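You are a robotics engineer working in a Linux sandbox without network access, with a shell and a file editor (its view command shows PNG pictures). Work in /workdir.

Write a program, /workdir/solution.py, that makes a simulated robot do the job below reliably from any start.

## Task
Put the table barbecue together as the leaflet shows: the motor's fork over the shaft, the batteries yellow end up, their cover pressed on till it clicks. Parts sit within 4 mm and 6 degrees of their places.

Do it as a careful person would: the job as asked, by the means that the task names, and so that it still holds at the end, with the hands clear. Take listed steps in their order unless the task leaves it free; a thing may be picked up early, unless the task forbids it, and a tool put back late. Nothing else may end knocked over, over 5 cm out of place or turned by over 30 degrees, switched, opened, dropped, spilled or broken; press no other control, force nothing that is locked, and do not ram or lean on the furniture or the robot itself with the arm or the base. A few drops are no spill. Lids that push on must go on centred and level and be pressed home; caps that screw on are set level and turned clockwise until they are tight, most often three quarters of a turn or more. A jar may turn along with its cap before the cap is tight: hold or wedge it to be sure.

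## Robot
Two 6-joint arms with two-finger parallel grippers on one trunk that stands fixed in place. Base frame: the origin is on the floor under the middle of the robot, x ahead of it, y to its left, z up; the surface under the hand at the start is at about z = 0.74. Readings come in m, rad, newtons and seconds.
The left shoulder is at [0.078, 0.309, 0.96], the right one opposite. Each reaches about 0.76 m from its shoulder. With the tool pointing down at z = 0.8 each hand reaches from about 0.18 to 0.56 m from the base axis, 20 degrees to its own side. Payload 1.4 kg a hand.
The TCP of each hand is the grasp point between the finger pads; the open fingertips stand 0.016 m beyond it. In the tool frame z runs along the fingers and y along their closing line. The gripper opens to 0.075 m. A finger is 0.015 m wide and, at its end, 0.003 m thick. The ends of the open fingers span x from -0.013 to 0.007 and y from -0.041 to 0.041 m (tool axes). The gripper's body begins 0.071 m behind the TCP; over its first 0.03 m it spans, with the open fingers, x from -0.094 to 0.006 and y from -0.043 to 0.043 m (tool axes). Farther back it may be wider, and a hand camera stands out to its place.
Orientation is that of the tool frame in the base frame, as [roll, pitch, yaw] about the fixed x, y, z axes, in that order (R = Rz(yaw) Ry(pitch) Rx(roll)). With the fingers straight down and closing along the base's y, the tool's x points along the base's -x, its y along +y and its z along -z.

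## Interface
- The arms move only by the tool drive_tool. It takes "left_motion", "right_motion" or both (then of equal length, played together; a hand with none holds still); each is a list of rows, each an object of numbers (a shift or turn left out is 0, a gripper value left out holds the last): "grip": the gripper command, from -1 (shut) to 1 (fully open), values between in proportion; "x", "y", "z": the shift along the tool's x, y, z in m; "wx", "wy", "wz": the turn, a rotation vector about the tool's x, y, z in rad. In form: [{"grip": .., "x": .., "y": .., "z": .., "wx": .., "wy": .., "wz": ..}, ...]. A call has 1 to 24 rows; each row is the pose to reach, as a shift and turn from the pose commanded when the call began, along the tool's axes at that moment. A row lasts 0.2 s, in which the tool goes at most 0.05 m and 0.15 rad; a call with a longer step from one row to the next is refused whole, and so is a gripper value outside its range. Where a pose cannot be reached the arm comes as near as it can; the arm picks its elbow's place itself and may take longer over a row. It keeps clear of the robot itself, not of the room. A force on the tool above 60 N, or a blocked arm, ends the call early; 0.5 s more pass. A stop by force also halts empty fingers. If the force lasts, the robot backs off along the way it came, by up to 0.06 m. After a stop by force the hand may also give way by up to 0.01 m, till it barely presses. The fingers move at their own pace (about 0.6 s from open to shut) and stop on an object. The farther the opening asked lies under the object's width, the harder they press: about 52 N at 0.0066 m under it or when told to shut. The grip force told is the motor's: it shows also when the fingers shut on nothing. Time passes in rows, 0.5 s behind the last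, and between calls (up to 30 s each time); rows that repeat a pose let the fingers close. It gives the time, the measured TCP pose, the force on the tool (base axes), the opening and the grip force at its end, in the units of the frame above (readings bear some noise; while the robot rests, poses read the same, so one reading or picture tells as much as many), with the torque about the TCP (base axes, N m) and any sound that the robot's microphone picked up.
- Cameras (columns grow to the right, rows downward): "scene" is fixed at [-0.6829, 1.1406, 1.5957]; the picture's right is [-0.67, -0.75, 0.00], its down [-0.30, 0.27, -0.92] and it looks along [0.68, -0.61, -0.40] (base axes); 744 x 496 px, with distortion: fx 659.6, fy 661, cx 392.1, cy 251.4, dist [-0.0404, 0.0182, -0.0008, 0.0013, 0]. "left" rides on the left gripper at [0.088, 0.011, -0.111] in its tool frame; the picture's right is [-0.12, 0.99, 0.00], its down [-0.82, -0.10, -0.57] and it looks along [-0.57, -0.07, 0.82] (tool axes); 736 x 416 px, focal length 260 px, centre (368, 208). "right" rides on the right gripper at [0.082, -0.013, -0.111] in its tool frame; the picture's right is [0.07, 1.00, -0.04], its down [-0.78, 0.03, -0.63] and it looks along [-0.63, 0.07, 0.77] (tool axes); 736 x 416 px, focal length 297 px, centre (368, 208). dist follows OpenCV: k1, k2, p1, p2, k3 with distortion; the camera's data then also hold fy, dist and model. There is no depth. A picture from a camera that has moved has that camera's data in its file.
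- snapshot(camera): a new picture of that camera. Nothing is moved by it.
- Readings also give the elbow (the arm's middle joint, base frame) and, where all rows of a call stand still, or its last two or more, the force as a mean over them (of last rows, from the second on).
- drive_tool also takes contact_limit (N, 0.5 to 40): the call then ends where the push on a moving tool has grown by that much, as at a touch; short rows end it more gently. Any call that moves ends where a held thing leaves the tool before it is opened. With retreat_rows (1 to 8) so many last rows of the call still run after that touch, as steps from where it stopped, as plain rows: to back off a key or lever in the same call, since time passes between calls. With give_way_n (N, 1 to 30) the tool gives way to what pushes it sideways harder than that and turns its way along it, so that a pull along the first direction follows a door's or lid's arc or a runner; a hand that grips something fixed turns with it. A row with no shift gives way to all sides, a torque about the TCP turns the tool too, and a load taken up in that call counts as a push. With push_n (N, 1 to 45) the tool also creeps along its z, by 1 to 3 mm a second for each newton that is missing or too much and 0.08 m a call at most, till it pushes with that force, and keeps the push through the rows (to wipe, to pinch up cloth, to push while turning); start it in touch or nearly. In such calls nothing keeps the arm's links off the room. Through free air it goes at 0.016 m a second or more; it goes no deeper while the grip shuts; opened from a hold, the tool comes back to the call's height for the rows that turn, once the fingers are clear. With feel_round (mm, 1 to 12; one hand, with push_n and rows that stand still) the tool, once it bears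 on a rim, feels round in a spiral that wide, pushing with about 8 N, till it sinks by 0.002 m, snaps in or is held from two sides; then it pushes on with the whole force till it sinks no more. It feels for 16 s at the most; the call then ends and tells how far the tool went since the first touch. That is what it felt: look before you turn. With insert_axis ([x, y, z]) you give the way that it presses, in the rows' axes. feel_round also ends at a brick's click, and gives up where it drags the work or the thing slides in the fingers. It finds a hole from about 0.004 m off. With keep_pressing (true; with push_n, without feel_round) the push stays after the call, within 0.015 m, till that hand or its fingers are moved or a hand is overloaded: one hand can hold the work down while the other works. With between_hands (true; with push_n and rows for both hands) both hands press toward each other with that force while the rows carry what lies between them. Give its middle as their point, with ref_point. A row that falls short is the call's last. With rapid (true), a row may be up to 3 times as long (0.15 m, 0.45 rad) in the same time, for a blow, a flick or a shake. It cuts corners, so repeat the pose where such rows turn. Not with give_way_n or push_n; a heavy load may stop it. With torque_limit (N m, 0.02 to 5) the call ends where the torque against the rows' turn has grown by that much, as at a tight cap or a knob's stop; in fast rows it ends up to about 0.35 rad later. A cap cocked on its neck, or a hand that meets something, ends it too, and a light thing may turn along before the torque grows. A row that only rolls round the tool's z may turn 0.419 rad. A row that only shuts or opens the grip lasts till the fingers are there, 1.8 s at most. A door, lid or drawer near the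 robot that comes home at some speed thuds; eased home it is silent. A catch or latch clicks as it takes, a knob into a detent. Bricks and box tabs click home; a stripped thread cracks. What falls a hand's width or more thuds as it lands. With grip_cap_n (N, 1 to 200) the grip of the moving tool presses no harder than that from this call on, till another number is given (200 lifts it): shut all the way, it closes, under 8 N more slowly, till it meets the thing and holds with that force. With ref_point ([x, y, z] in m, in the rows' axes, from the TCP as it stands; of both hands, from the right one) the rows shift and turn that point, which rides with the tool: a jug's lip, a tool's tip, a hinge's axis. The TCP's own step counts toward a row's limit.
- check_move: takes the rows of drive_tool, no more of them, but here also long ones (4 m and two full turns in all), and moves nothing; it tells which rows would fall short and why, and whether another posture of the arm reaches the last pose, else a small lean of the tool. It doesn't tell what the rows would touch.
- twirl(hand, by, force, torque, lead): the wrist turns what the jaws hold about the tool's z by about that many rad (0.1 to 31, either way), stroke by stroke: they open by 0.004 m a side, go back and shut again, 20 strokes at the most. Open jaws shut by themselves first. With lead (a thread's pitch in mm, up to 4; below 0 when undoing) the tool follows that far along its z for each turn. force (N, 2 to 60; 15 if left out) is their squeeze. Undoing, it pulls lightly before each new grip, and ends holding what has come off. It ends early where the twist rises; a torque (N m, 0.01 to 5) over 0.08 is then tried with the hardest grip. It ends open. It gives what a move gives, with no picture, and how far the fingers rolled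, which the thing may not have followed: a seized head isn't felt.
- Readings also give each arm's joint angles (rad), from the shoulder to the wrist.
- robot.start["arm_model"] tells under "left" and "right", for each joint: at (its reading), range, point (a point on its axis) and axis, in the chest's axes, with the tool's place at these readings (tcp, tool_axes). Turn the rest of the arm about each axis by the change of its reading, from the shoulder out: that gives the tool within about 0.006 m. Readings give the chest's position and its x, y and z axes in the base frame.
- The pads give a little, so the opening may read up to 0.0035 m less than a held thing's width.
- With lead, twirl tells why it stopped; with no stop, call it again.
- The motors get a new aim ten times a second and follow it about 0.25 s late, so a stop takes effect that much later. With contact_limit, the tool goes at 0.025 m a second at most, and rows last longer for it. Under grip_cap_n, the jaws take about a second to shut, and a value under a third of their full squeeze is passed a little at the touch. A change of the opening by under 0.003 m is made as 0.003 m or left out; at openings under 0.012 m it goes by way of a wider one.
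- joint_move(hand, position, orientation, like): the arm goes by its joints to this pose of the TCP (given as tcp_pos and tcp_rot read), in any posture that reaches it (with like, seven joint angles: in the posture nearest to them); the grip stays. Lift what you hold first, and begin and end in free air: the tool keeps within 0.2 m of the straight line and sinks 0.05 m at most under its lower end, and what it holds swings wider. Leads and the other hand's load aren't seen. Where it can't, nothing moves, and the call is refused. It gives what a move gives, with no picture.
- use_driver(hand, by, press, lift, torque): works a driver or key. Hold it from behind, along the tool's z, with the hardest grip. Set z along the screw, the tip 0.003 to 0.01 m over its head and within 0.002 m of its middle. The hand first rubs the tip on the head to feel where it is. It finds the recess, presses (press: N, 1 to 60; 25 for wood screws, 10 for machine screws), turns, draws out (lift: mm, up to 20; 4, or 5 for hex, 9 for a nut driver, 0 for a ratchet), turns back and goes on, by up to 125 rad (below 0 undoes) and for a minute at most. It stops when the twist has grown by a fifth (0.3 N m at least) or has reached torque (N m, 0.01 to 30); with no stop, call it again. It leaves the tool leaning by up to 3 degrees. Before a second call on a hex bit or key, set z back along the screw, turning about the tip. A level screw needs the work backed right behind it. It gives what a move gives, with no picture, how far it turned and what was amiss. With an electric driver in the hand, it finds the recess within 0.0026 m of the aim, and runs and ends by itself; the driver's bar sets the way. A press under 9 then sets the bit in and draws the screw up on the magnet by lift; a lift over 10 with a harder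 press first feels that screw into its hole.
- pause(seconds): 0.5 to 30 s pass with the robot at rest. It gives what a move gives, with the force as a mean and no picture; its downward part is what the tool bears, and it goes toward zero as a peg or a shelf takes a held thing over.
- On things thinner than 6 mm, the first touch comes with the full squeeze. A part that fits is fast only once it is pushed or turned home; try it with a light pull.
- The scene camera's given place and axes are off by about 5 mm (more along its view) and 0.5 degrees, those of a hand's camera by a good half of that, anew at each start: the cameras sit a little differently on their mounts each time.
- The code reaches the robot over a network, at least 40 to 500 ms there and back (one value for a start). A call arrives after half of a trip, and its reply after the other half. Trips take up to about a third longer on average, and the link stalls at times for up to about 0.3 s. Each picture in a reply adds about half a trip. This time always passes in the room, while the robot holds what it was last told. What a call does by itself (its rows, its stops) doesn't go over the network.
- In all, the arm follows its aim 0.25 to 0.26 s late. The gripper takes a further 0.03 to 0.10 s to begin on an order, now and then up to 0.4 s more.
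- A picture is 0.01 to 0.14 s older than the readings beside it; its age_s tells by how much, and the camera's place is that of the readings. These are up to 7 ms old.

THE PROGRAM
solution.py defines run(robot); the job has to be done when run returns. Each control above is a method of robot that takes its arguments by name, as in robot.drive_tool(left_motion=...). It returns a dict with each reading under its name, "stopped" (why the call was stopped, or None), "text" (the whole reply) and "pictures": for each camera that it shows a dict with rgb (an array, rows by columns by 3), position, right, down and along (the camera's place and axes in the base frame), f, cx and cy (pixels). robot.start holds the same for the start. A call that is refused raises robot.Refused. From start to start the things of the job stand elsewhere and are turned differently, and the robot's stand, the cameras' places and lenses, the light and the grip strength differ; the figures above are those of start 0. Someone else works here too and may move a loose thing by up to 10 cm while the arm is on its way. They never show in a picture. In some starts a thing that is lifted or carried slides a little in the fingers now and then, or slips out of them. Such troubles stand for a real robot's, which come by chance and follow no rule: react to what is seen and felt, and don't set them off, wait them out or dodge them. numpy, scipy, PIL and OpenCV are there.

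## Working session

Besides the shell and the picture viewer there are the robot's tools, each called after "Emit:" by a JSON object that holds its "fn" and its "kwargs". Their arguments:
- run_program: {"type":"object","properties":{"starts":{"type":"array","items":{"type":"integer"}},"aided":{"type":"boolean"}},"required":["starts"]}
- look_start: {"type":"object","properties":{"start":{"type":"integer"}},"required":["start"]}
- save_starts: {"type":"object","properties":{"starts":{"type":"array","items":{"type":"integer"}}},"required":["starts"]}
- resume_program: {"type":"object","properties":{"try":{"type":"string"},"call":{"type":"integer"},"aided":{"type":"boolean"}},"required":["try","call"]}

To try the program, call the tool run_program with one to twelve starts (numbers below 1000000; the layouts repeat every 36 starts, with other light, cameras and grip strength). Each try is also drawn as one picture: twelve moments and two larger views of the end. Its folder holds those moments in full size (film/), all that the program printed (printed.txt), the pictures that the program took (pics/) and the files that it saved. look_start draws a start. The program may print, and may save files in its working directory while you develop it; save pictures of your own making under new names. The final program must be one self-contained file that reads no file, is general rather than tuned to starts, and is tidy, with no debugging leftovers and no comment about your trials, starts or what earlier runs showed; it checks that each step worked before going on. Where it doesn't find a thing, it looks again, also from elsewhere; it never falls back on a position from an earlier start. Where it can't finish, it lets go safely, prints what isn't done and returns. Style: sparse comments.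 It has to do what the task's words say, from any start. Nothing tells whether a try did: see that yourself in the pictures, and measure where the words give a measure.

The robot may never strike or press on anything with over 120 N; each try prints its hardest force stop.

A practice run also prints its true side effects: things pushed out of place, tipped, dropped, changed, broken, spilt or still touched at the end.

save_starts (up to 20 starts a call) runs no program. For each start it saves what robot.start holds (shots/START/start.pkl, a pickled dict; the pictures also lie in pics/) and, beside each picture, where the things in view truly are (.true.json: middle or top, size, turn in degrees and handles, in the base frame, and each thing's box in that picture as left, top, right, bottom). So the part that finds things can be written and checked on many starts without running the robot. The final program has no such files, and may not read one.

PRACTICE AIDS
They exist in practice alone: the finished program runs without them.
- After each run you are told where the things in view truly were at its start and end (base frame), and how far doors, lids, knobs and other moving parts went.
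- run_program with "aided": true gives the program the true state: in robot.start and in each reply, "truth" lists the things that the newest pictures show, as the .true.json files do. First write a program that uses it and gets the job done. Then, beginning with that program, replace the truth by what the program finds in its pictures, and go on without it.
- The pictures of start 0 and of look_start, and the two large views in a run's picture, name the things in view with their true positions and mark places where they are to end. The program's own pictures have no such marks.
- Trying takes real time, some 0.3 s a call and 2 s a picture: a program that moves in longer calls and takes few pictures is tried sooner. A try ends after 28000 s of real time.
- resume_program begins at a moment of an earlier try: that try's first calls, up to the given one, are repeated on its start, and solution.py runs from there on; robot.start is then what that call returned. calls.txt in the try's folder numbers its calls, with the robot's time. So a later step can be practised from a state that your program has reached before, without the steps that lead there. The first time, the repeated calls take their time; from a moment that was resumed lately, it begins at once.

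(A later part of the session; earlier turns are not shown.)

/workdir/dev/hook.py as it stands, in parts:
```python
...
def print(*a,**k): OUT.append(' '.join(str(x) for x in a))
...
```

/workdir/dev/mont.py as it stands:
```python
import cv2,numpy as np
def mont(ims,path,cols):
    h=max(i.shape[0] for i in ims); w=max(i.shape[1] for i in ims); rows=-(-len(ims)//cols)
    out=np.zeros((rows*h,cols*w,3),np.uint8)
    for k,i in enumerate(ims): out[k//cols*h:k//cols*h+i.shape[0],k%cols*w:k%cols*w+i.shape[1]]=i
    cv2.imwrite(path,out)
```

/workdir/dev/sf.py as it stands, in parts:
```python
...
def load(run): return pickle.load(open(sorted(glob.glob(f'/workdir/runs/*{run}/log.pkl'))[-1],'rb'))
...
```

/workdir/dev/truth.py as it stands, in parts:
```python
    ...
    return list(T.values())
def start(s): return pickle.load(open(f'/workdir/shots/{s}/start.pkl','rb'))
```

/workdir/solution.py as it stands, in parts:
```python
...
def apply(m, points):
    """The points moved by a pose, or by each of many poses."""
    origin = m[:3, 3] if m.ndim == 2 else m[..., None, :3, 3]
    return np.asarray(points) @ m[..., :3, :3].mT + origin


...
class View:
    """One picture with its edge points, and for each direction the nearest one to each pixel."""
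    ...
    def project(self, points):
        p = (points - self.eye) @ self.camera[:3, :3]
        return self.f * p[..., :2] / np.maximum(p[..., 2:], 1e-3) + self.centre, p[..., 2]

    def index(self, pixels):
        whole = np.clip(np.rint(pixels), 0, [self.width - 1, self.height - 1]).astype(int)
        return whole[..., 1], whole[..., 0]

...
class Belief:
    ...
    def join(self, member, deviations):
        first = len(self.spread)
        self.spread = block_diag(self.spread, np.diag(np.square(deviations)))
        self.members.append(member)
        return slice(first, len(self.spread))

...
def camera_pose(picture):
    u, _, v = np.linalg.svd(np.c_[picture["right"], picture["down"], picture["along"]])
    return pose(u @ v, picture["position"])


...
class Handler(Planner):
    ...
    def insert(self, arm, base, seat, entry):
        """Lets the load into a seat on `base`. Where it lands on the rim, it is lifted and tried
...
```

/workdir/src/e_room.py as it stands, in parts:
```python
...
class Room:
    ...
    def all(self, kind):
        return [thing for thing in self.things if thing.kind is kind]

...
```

```bash
cd /workdir && sed -n 1,32p solution.py; echo ...; grep -n "# dev\|note(f\|open(\|pickle\|truth\|print(" solution.py; grep -n "#" solution.py | grep -v -- "-----" | cut -c1-150; awk 'length>115' solution.py | wc -l; cat dev/lv.py | head -30; ls shots 2>/dev/null | wc -l
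```

```text
"""Puts the table barbecue together.

Every part is found by fitting the edges of a solid model to the pictures. The hands are
steered by where their own cameras see the part and its seat.
"""
from copy import copy
from contextlib import suppress
from functools import cache, partial
from itertools import product

import cv2
import numpy as np
from numpy.linalg import inv, norm
from scipy.linalg import block_diag
from scipy.sparse import csr_matrix
from scipy.sparse.csgraph import dijkstra
from scipy.spatial import ConvexHull
from scipy.spatial.transform import Rotation

MM = 0.001
DEG = np.pi / 180
UP = np.array([0.0, 0.0, 1.0])
HANDS = ("left", "right")


class Trouble(Exception):
    """A step has not worked."""


class Lost(Trouble):
    """A thing is not where it was thought to be."""

...
1518:def footprint(points, spacing=0.014):
1598:                for point in footprint(apply(lie, kind.shape.probes * self.scale), 0.008):
1911:        outline = footprint(apply(lie, thing.kind.shape.probes) * self.scale)
2022:        outline, plans = footprint(corners - top), []
2059:        outline = footprint(np.concatenate([apply(self.seat_on_trough(step), kind.shape.probes * self.scale)
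2089:        outline = footprint(np.concatenate([apply(inv(here) @ t.body[1], t.kind.shape.probes)
2696:                    print(f"While clearing up: {trouble}.")
2699:        print(f"Not done: {', '.join(left)}." if left else "The barbecue is put together.")
2707:        print(f"Stopped: {trouble}.")
255:HUB = 119  # where a spit's rod enters its cog
256:WORM = 117  # where the shaft's worm ends
380:RESCUE = 4.5  # the cost of a hold that is meant for fallen parts
475:# Where a rod's steel meets brass: the place, the way to the brass, the radii before and behind it,
476:# and how slanting a look still shows it.
479:# What each rack holds, where, and how loosely.
484:# The leaflet's steps, with each part's seat in the trough's axes: its place and its turn.
672:    prior = block_diag(inv(spread), 1)  # a seventh value swells the round solids
833:PAD = 0.0075  # from the TCP to the middle of the pads' ends
835:# Joint offsets and gains, sag, the foot's shift and tilt, the tool's, and a rest that drifts.
903:    # kinematics
983:    # as a member of the filter
1005:    # motion
1131:    # seeing
1352:    # moving
1814:    # grips
1885:    # the table from above
2036:    # the trough's place
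4
# lv.py run cols scale [indices]: montage of the logged pictures (hand pictures turned upright)
import sys,cv2,pickle,glob,numpy as np
sys.path.insert(0,'/workdir/dev')
from mont import mont
def pics(run):
    L=pickle.load(open(glob.glob(f'/workdir/runs/{run}*/log.pkl')[0],'rb'))
    return {i:(c,p,r) for i,(n,k,r) in enumerate(L) if i for c,p in r.get('pictures',{}).items()}
if __name__=='__main__':
    P=pics(sys.argv[1]); idx=[int(a) for a in sys.argv[4:]] or list(P)
    ims=[]
    for i in idx:
        c,p,_=P[i]; im=p['rgb'][...,::-1]
        im=np.ascontiguousarray(im if c=='scene' else im[::-1,::-1])
        cv2.putText(im,str(i),(5,20),0,0.7,(255,0,255),2); ims.append(im)
    mont(ims,'/workdir/view/a.png',int(sys.argv[2]),float(sys.argv[3]))
40
```

```bash
cd /workdir && cat > dev/bb.py <<'EOF'
import glob,json,cv2,numpy as np
ims=[]
for run,f in (('052','dev/ends52.txt'),('053','dev/ends53.txt')):
    for line in open(f):
        v=np.array(line.split(),float); n=int(v[0]); top=np.r_[v[12:14]/1000,0.885]
        P=sorted((int(p.split('/')[-1].split('_')[0]),p) for p in glob.glob(f'runs/{run}_start{n}/pics/*.png') if 'scene' not in p)
        R=[]
        for k,p in P:
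            c=json.load(open(p[:-4]+'.json')); c=c.get('camera',c) if isinstance(c.get('camera'),dict) else c
            A=np.array([c['right'],c['down'],c['along']]); q=A@(top-c['position'])
            R.append((k,p,q,q[2]>0.05 and np.linalg.norm(q)<0.27 and abs(q[0])<0.055,c['f']*q[:2]/q[2]+[368,208]))
        left=np.array(['left' in r[1] for r in R]); end=next(i for i in range(45,len(R)) if left[i:i+8].all())
        near=[r[3] for r in R[:end]]
        i=max(j for j in range(end-5) if all(near[j:j+5]))
        while near[i]: i-=1
        while not (near[i] and near[i-1] and near[i-2]): i-=1
        k,p,q,_,px=R[i]
        im=cv2.resize(cv2.getRectSubPix(cv2.imread(p),(200,200),tuple(map(float,px))),(200,200))
        cv2.putText(im,f'{n}/{k}',(3,14),0,0.5,(0,255,0),2); ims.append(im)
ims.append(0*ims[0])
cv2.imwrite('/tmp/m.png',np.vstack([np.hstack(ims[i:i+7]) for i in range(0,21,7)]))
EOF
python dev/bb.py; ls shots | tr '\n' ' '; sed -n 1,25p dev/leaf.py | cut -c1-200
```

```text
0 1 10 101 11 12 13 14 15 16 17 18 19 2 20 21 22 23 24 25 26 27 28 29 3 30 31 32 33 34 35 4 40 5 6 63 65 7 8 9 # finds the leaflet in the saved scene pictures (for offline planning tests) and rectifies it
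import sys; sys.path.insert(0,'/workdir/dev')
from vz import *; from b_parts import *; from truth import *
R={}; ims=[]
for s in range(36):
    p=start(s)['pictures']['scene']; v=View(p,campose(p)); tz=things(s)[0]['foot_top_z'][0]+.002
    sp=np.mean([t['centre'] for t in things(s) if 'cogged' in t['name']],0); best=None
    for dx in (0.27,0.35):
      for dy in (-.12,-.04,.04,.12):
        g=shift(sp[0]+dx,sp[1]+dy,tz)
        F=fit_shape(v,LEAFLET.shape,g,np.diag(sigmas(40,40,8,.4,.4,12)**2),1.0,tries=400)
        F=fit_shape(v,LEAFLET.shape,F.at,np.diag(sigmas(12,12,8,.6,.6,2)**2),1.0,tries=100)
        if best is None or F.score>best.score: best=F
    R[s]=best.at; print(s,round(best.score,2),end='; ')
    U,W=np.meshgrid(np.linspace(1,0,230),np.linspace(1,-1,320),indexing='ij')
    px=v.project(apply(best.at,np.stack([U*.148,W*.21,U*.268],-1)))[0].astype(np.float32)
    im=cv2.remap(v.rgb[...,::-1],px[...,0],px[...,1],cv2.INTER_CUBIC); cv2.putText(im,str(s),(280,15),0,0.5,(255,0,255),2); ims.append(im)
mont(ims,'/workdir/view/a.png',6); pickle.dump(R,open('/workdir/dev/leaf.pkl','wb'))Traceback (most recent call last):
  File "/workdir/dev/bb.py", line 14, in <module>
    i=max(j for j in range(end-5) if all(near[j:j+5]))
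ValueError: max() iterable argument is empty
```

View /tmp/m.png

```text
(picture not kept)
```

```bash
cd /workdir && sed -i 's/^        near=\[r\[3\] for r in R\[:end\]\]/        near=[r[3] for r in R[:end]]; print(n,end,"".join(("lL" if "left" in r[1] else ".R")[int(r[3])] for r in R)); continue/' dev/bb.py && python dev/bb.py 2>&1 | head -20 | cut -c1-230
```

```text
330 108 l.l.llllll......lllllllllllllll..llllllll..........................R....RRRRll....RRRR....RRRR.......RRRRRRRllllllLLLllllllllllllllllllllllllllllllllll..lllllllllllllll..R.llllllllllllll..R.llllllllllll..R..........
331 112 l.l.llllll.....................................R...............RR....RRRR......RRRRRR..........RRRR....RRRRRRR..lllllllllllllllllllllllllllllllllllllllllllllllll..R..........
332 110 l.l.llllll......llllllllll.....llllllll.......R..................RR....RRRR......RRRR....RRRRRRR....RRRRRRRR..llllLLLLlllllllllllllllllllllllllllllllllllllllllllllll..R..........
333 103 l.l.llllll..R...............R................R.................R....RRRRR.....RRRR....RRRR....RRRRRRRR.llllllLLLLlllllllllllllllllllllllllllllllllllllllllllllR.lllllllllllR.R.................llllllllllllllllllllllR.R......
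334 97 l.l.llllll......llllllllllllll........ll.................R....RRRRll....RRRR....RRRRRR....RRRRRRRllllllLLLlllllllllllllllllllllllllllllllllllllllllllllRL.........
335 112 l.l.llllll..........................................R...................R....RRRR......RRRR....RRRR....RRRRRRR..llllLLLlllllllllllllllllllllllllllllllllllllllllll..R..........
336 110 lRlRllllllR................................R..R........ll........RR....RRRR......RRRR........RRRR....RRRRRRR..llllllLLllllllllllllllllllllllllllllllllllllllllllllll..RR.........
337 112 l.l.llllll.........lLLLLllllll.....llllllllll........................R....RRRR......RRRR....RRRR.......RRRRRRR..llllLLLlllllllllllllllllllllllllllllllllllllllllll..RR.........
338 110 l.l.llllllR......R............................R.................RR....RRRR......RRRR....RRRR.......RRRRRRRRR..llllllLllllllllllllllllllllllllllllllllllllllll..lllllllll..RRllllllll..RRR..............
339 65 l.l.llllllR...................................R..R...............lllllllllR........lllllllllR........RR..R...RRRR......RRRR....RRRR.......RRRRRRR..lllllLLLLLllllllllllllllllllllllllllllllllllllllllllllll..R..........
340 106 l.l.llllll..R.............lllR....................................RRRRRRRRRR.....RRRR....RRRR....RRRRRRRR.lllllllllllllllllllllllllllllllllllllllllllllllllR.R..........
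341 101 l.l.llllll..R........................R................R....RRRR......RRRR....RRRR.......RRRRRRRRRRR..llllllLllllllllllllllllllllllllllllllllllllllllllll..R..........
342 45 l.l.llllll......llllll...lllllllllllllllllllllLllllllllll........ll........ll.......RLRR....ll....RRRRLl....RRRR....RRRR.......RRRRLLLLlllllLLLLllllllllllllllllllllllllllllllllllllllllllLlLl.........
343 101 l.l.lLllll.R................Lllllllllll.......R...............RR....RRRRLl....RRRR....RRRR....RRRRRRRLlllllLLLlllllllllllllllllllllllllllllllllllllllllLlR.R....RR.R
344 141 l.l.llllll......RRR......R....RRRRRRR......RR.R............RRR.R....RRRR......RRRR..........RRRR....RRRRRRR..................................llllllllllllllll..R..........
345 64 l.l.llllll......lLLLLllllllllllllllllll.......R...............RRLlllLLLLll....RRRR....RRRR....RRRRLLLllllllLLLlllllllllllllllllllllllllllllllllllllllllllllllR.............
346 114 l.l.llllll......................................R................R....RRRR......RRRR....RRRR....RRRRRRRR..........lllllllllllllllllllllllllllllllllllllllllllll..R..........
347 59 l.l.lLllll......llllllllllllllll....R..RLl...............RRllllLLLLll....RRRR....RRRR....RRRRLLLlllllllLLllllllllllllllllllllllllllllllllllllllllllllRl.........
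349 113 l.l.llllll......lllllllllllllllllllllllllll................ll........R....RRRRll....RRRRR....RRRR.........RRRRRRRlllllllLLlllllllllllllllllllllllllllllllllllllllllllRl.........
350 115 lRlRllllll..R........................RR.............R..R..................RR....RRRRR.....RRRR....RRRR....RRRRRRRR.llllllLLLLlllllllllllllllllllllllllllllllllllllllllllR...........R............
```

```bash
cd /workdir && python - <<'EOF'
s=open('dev/bb.py').read()
a=s.index("        left=np.array"); b=s.index("        k,p,q,_,px=R[i]")
s=s[:a]+'''        import re; t="".join(("lL" if "left" in r[1] else ".R")[int(r[3])] for r in R)
        i=list(re.finditer(r"RRRR(?=\\.{4,}[RL]{7})",t))[-1].end()-1
'''+s[b:]
open('dev/bb.py','w').write(s)
EOF
python dev/bb.py && cat > dev/lf2.py <<'EOF'
import sys,pickle; sys.path.insert(0,'/workdir')
from solution import *
R=pickle.load(open('dev/leaf.pkl','rb')); ims=[]
for s in range(36):
    p=pickle.load(open(f'shots/{s}/start.pkl','rb'))['pictures']['scene']; v=View(p,camera_pose(p))
    U,W=np.meshgrid(np.linspace(1,0,180),np.linspace(1,-1,250),indexing='ij')
    px=v.project(apply(R[s],np.stack([U*.148,W*.21,U*.268],-1)))[0].astype(np.float32)
    im=cv2.remap(np.ascontiguousarray(v.rgb[...,::-1]),px[...,0],px[...,1],cv2.INTER_CUBIC); cv2.putText(im,str(s),(222,15),0,0.5,(255,0,255),2); ims.append(im)
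cv2.imwrite('/tmp/l.png',np.vstack([np.hstack(ims[i:i+6]) for i in range(0,36,6)]))
EOF
python dev/lf2.py && ls -l /tmp/m.png /tmp/l.png
```

```text
-rw-r--r-- 1 agent agent 3032382 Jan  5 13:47 /tmp/l.png
-rw-r--r-- 1 agent agent 1329410 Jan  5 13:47 /tmp/m.png
```

View /tmp/m.png

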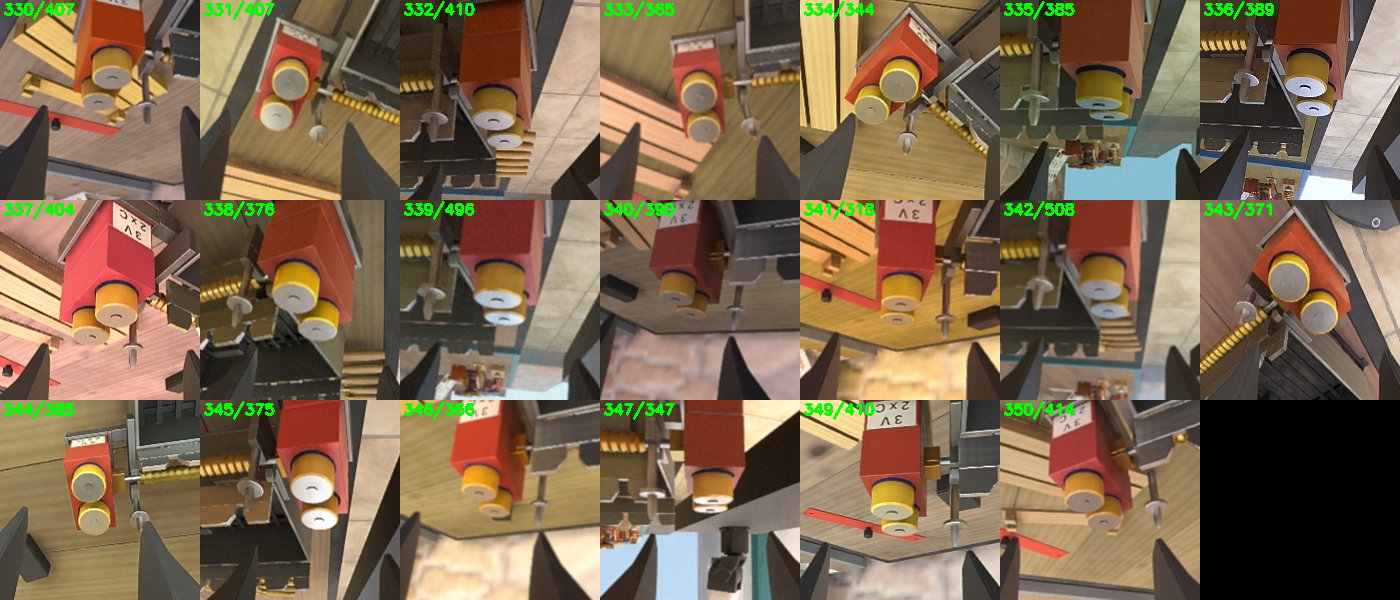

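View /tmp/l.png

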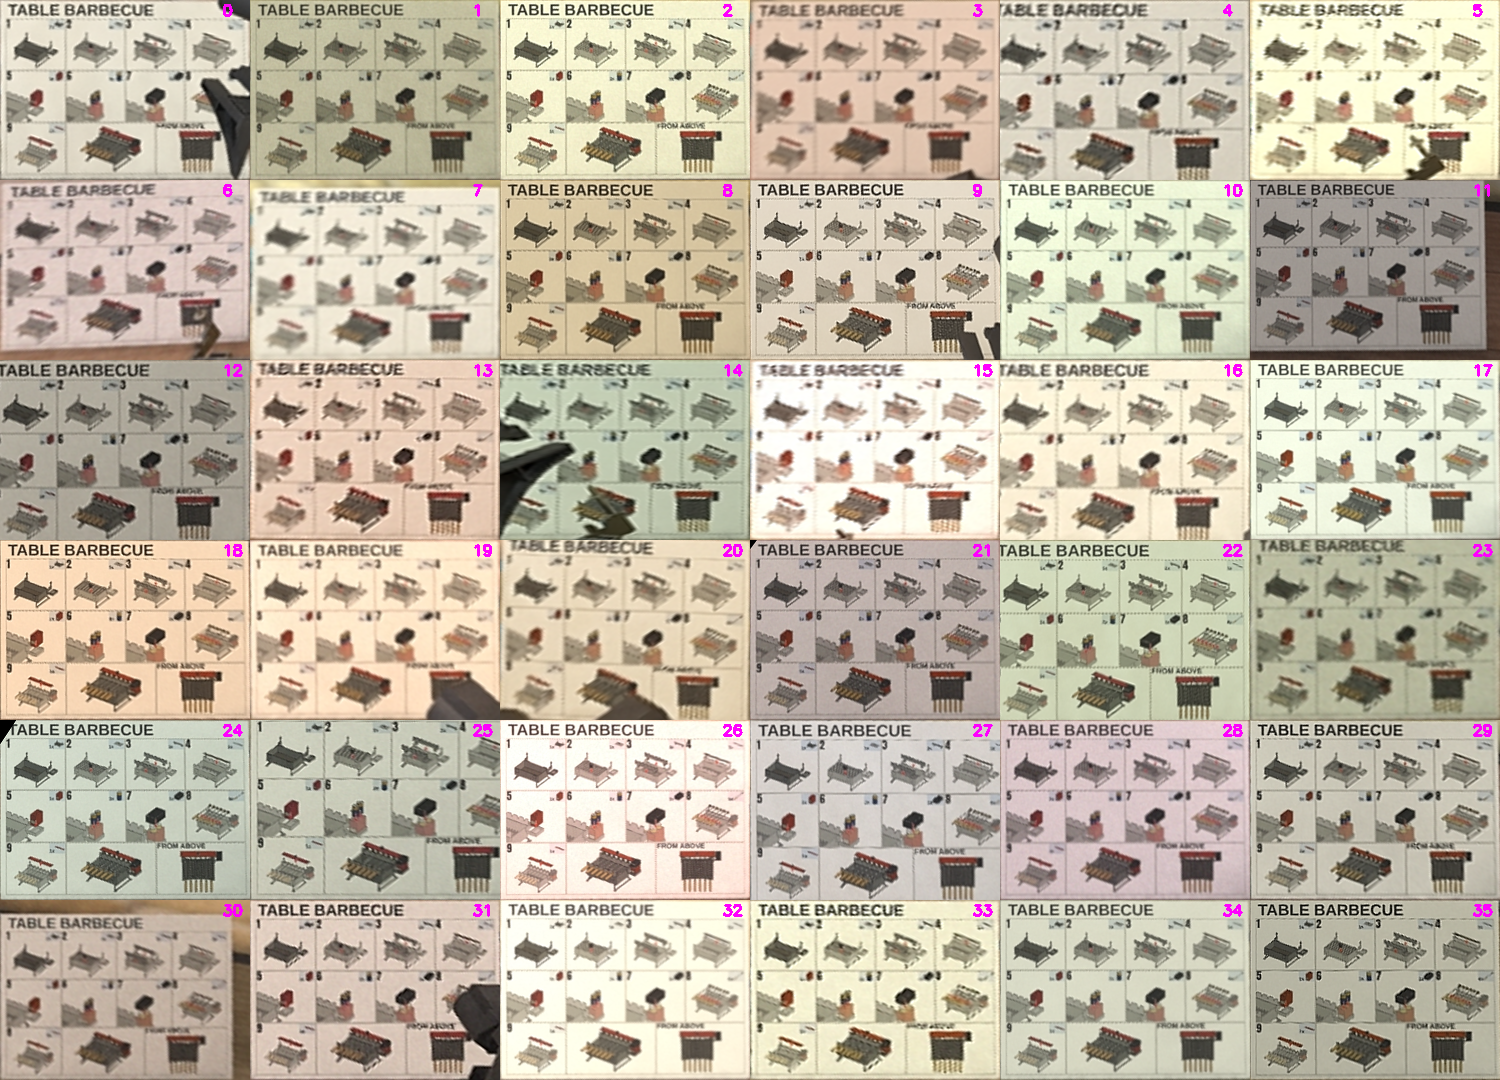

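```bash
cd /workdir && cat runs/05[23]_*/calls.txt | cut -d' ' -f4- | sort | uniq -c | sort -rn | head; python - <<'EOF'
import glob,pickle
for lay in (330%36,346%36):
    for f in sorted(glob.glob('runs/*/log.pkl')):
        n=int(f.split('start')[1].split('/')[0])
        if n%36!=lay: continue
        try: L=pickle.load(open(f,'rb'))['log']
        except Exception: continue
        first={}
        for _,_,r in L:
            for x in r.get('truth') or []:
                if isinstance(x,dict) and 'shaft' in x['name']: first.setdefault(x['name'],x['centre'])
        print(lay,f.split('/')[1],first)
EOF
for n in 339 342 344 349; do echo $n $(ls runs/053_start$n/pics/*scene.png | xargs -n1 basename); done; ls runs/053_start344/pics/*.png | xargs -n1 basename | sort -n | grep -v scene | sed -n '82,94p' | tr '\n' ' '; echo; ls runs/053_start349/pics/*.png | xargs -n1 basename | sort -n | grep -v scene | sed -n '98,107p' | tr '\n' ' '; echo; ls runs/052_start331/pics/*.png | xargs -n1 basename | sort -n | grep -v scene | sed -n '86,96p' | tr '\n' ' '; echo; cmp solution.py runs/053_start350/solution.py && echo "solution.py unchanged"
```

```text
   9602 drive_tool
   3617 snapshot
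     64 joint_move
6 022_start6 {'brass worm shaft': [0.469, -0.362, 0.753], 'shaft block': [0.482, -0.361, 0.743]}
6 023_start42 {'brass worm shaft': [0.469, -0.362, 0.753]}
6 024_start42 {'brass worm shaft': [0.469, -0.362, 0.753]}
6 032_start150 {'brass worm shaft': [0.469, -0.362, 0.753]}
6 033_start150 {'brass worm shaft': [0.489, -0.053, 0.851]}
6 039_start186 {'brass worm shaft': [0.469, -0.362, 0.753]}
6 047_start222 {'brass worm shaft': [0.469, -0.362, 0.753]}
22 011_start22 {'brass worm shaft': [0.385, -0.463, 0.766]}
22 035_start166 {'brass worm shaft': [0.385, -0.463, 0.766], 'shaft block': [0.385, -0.464, 0.756]}
339 000_scene.png 046_scene.png 311_scene.png 364_scene.png
342 000_scene.png 042_scene.png
344 000_scene.png 041_scene.png
349 000_scene.png 041_scene.png
327_right.png 329_right.png 332_right.png 335_right.png 337_right.png 341_right.png 350_right.png 352_right.png 355_right.png 359_right.png 361_right.png 366_right.png 368_right.png 
412_right.png 415_right.png 420_right.png 422_right.png 424_right.png 427_right.png 430_right.png 433_right.png 435_right.png 437_right.png 
352_right.png 355_right.png 358_right.png 360_right.png 363_right.png 372_right.png 375_right.png 378_right.png 381_right.png 383_right.png 388_right.png 
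solution.py unchanged
```

```bash
cd /workdir && python - <<'EOF'
import glob,cv2,numpy as np
def pics(n):
    return sorted((int(p.split('/')[-1].split('_')[0]),p) for p in glob.glob(f'runs/05[23]_start{n}/pics/*.png') if 'scene' not in p)
def sheet(items,out,cols=6):
    ims=[]
    for n,idx in items:
        P=pics(n)
        for i in idx:
            im=cv2.resize(cv2.imread(P[i][1]),(276,156),interpolation=cv2.INTER_AREA); cv2.putText(im,f'{n}/{P[i][0]}',(3,14),0,0.5,(0,255,0),2); ims.append(im)
    while len(ims)%cols: ims.append(0*ims[0])
    cv2.imwrite(out,np.vstack([np.hstack(ims[i:i+cols]) for i in range(0,len(ims),cols)]))
sheet([(339,list(range(53,65))+list(range(99,111)))],'/tmp/m.png')
sheet([(344,range(82,94)),(331,range(85,97)),(349,range(96,108)),(336,range(87,93))],'/tmp/l.png')
EOF
```

```text
(no output)
```

View /tmp/m.png

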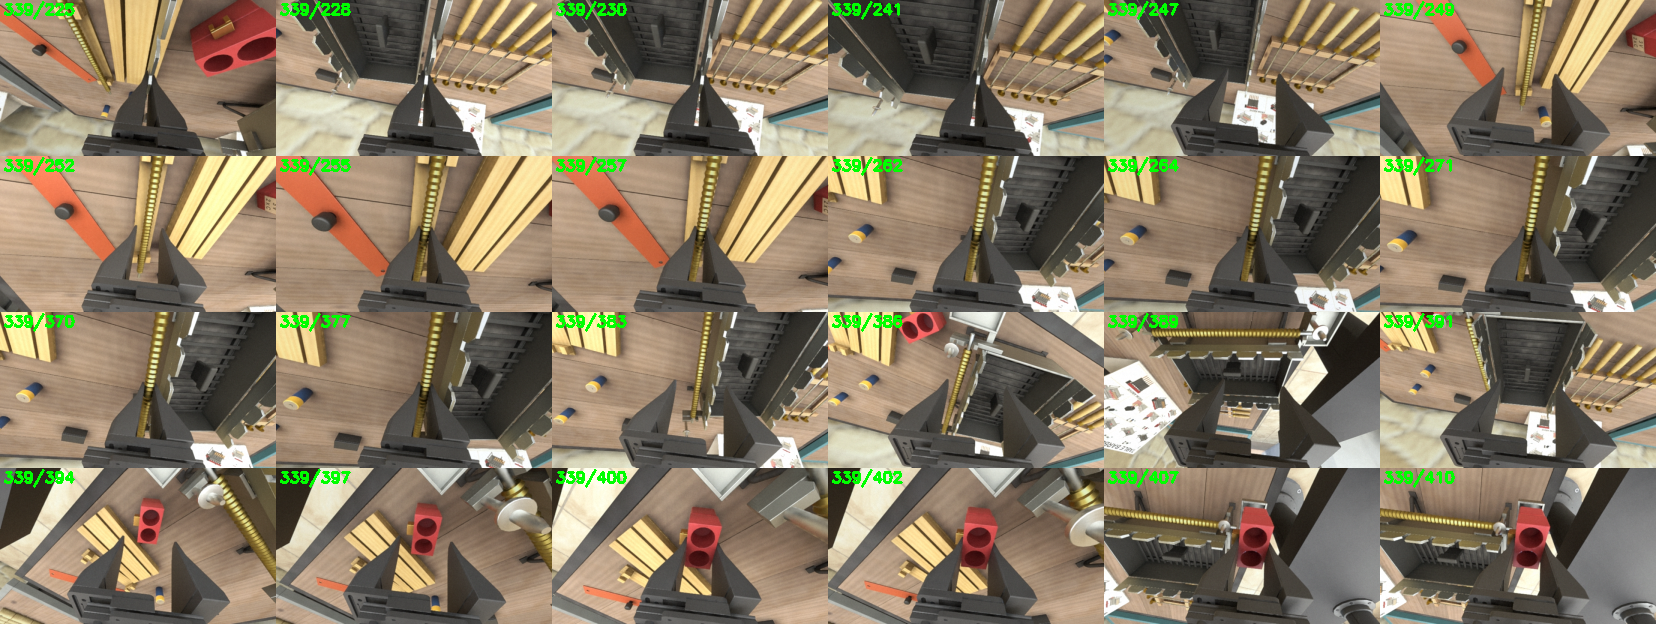

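View /tmp/l.png

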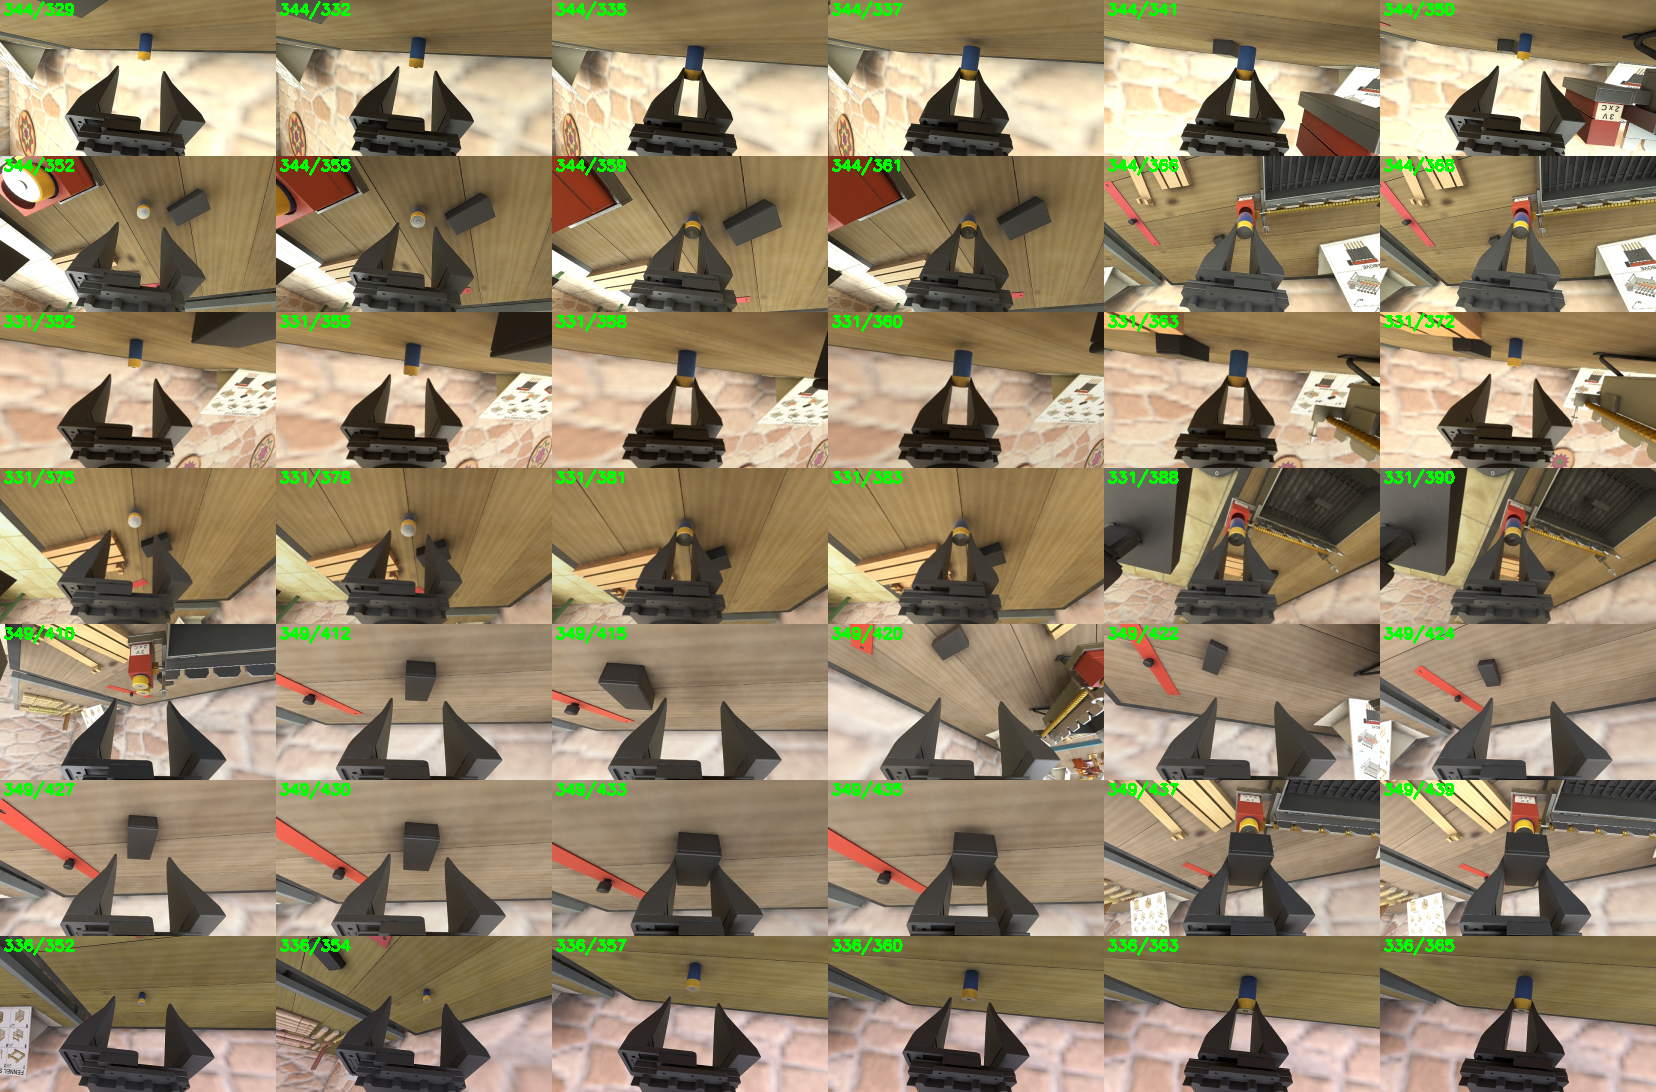

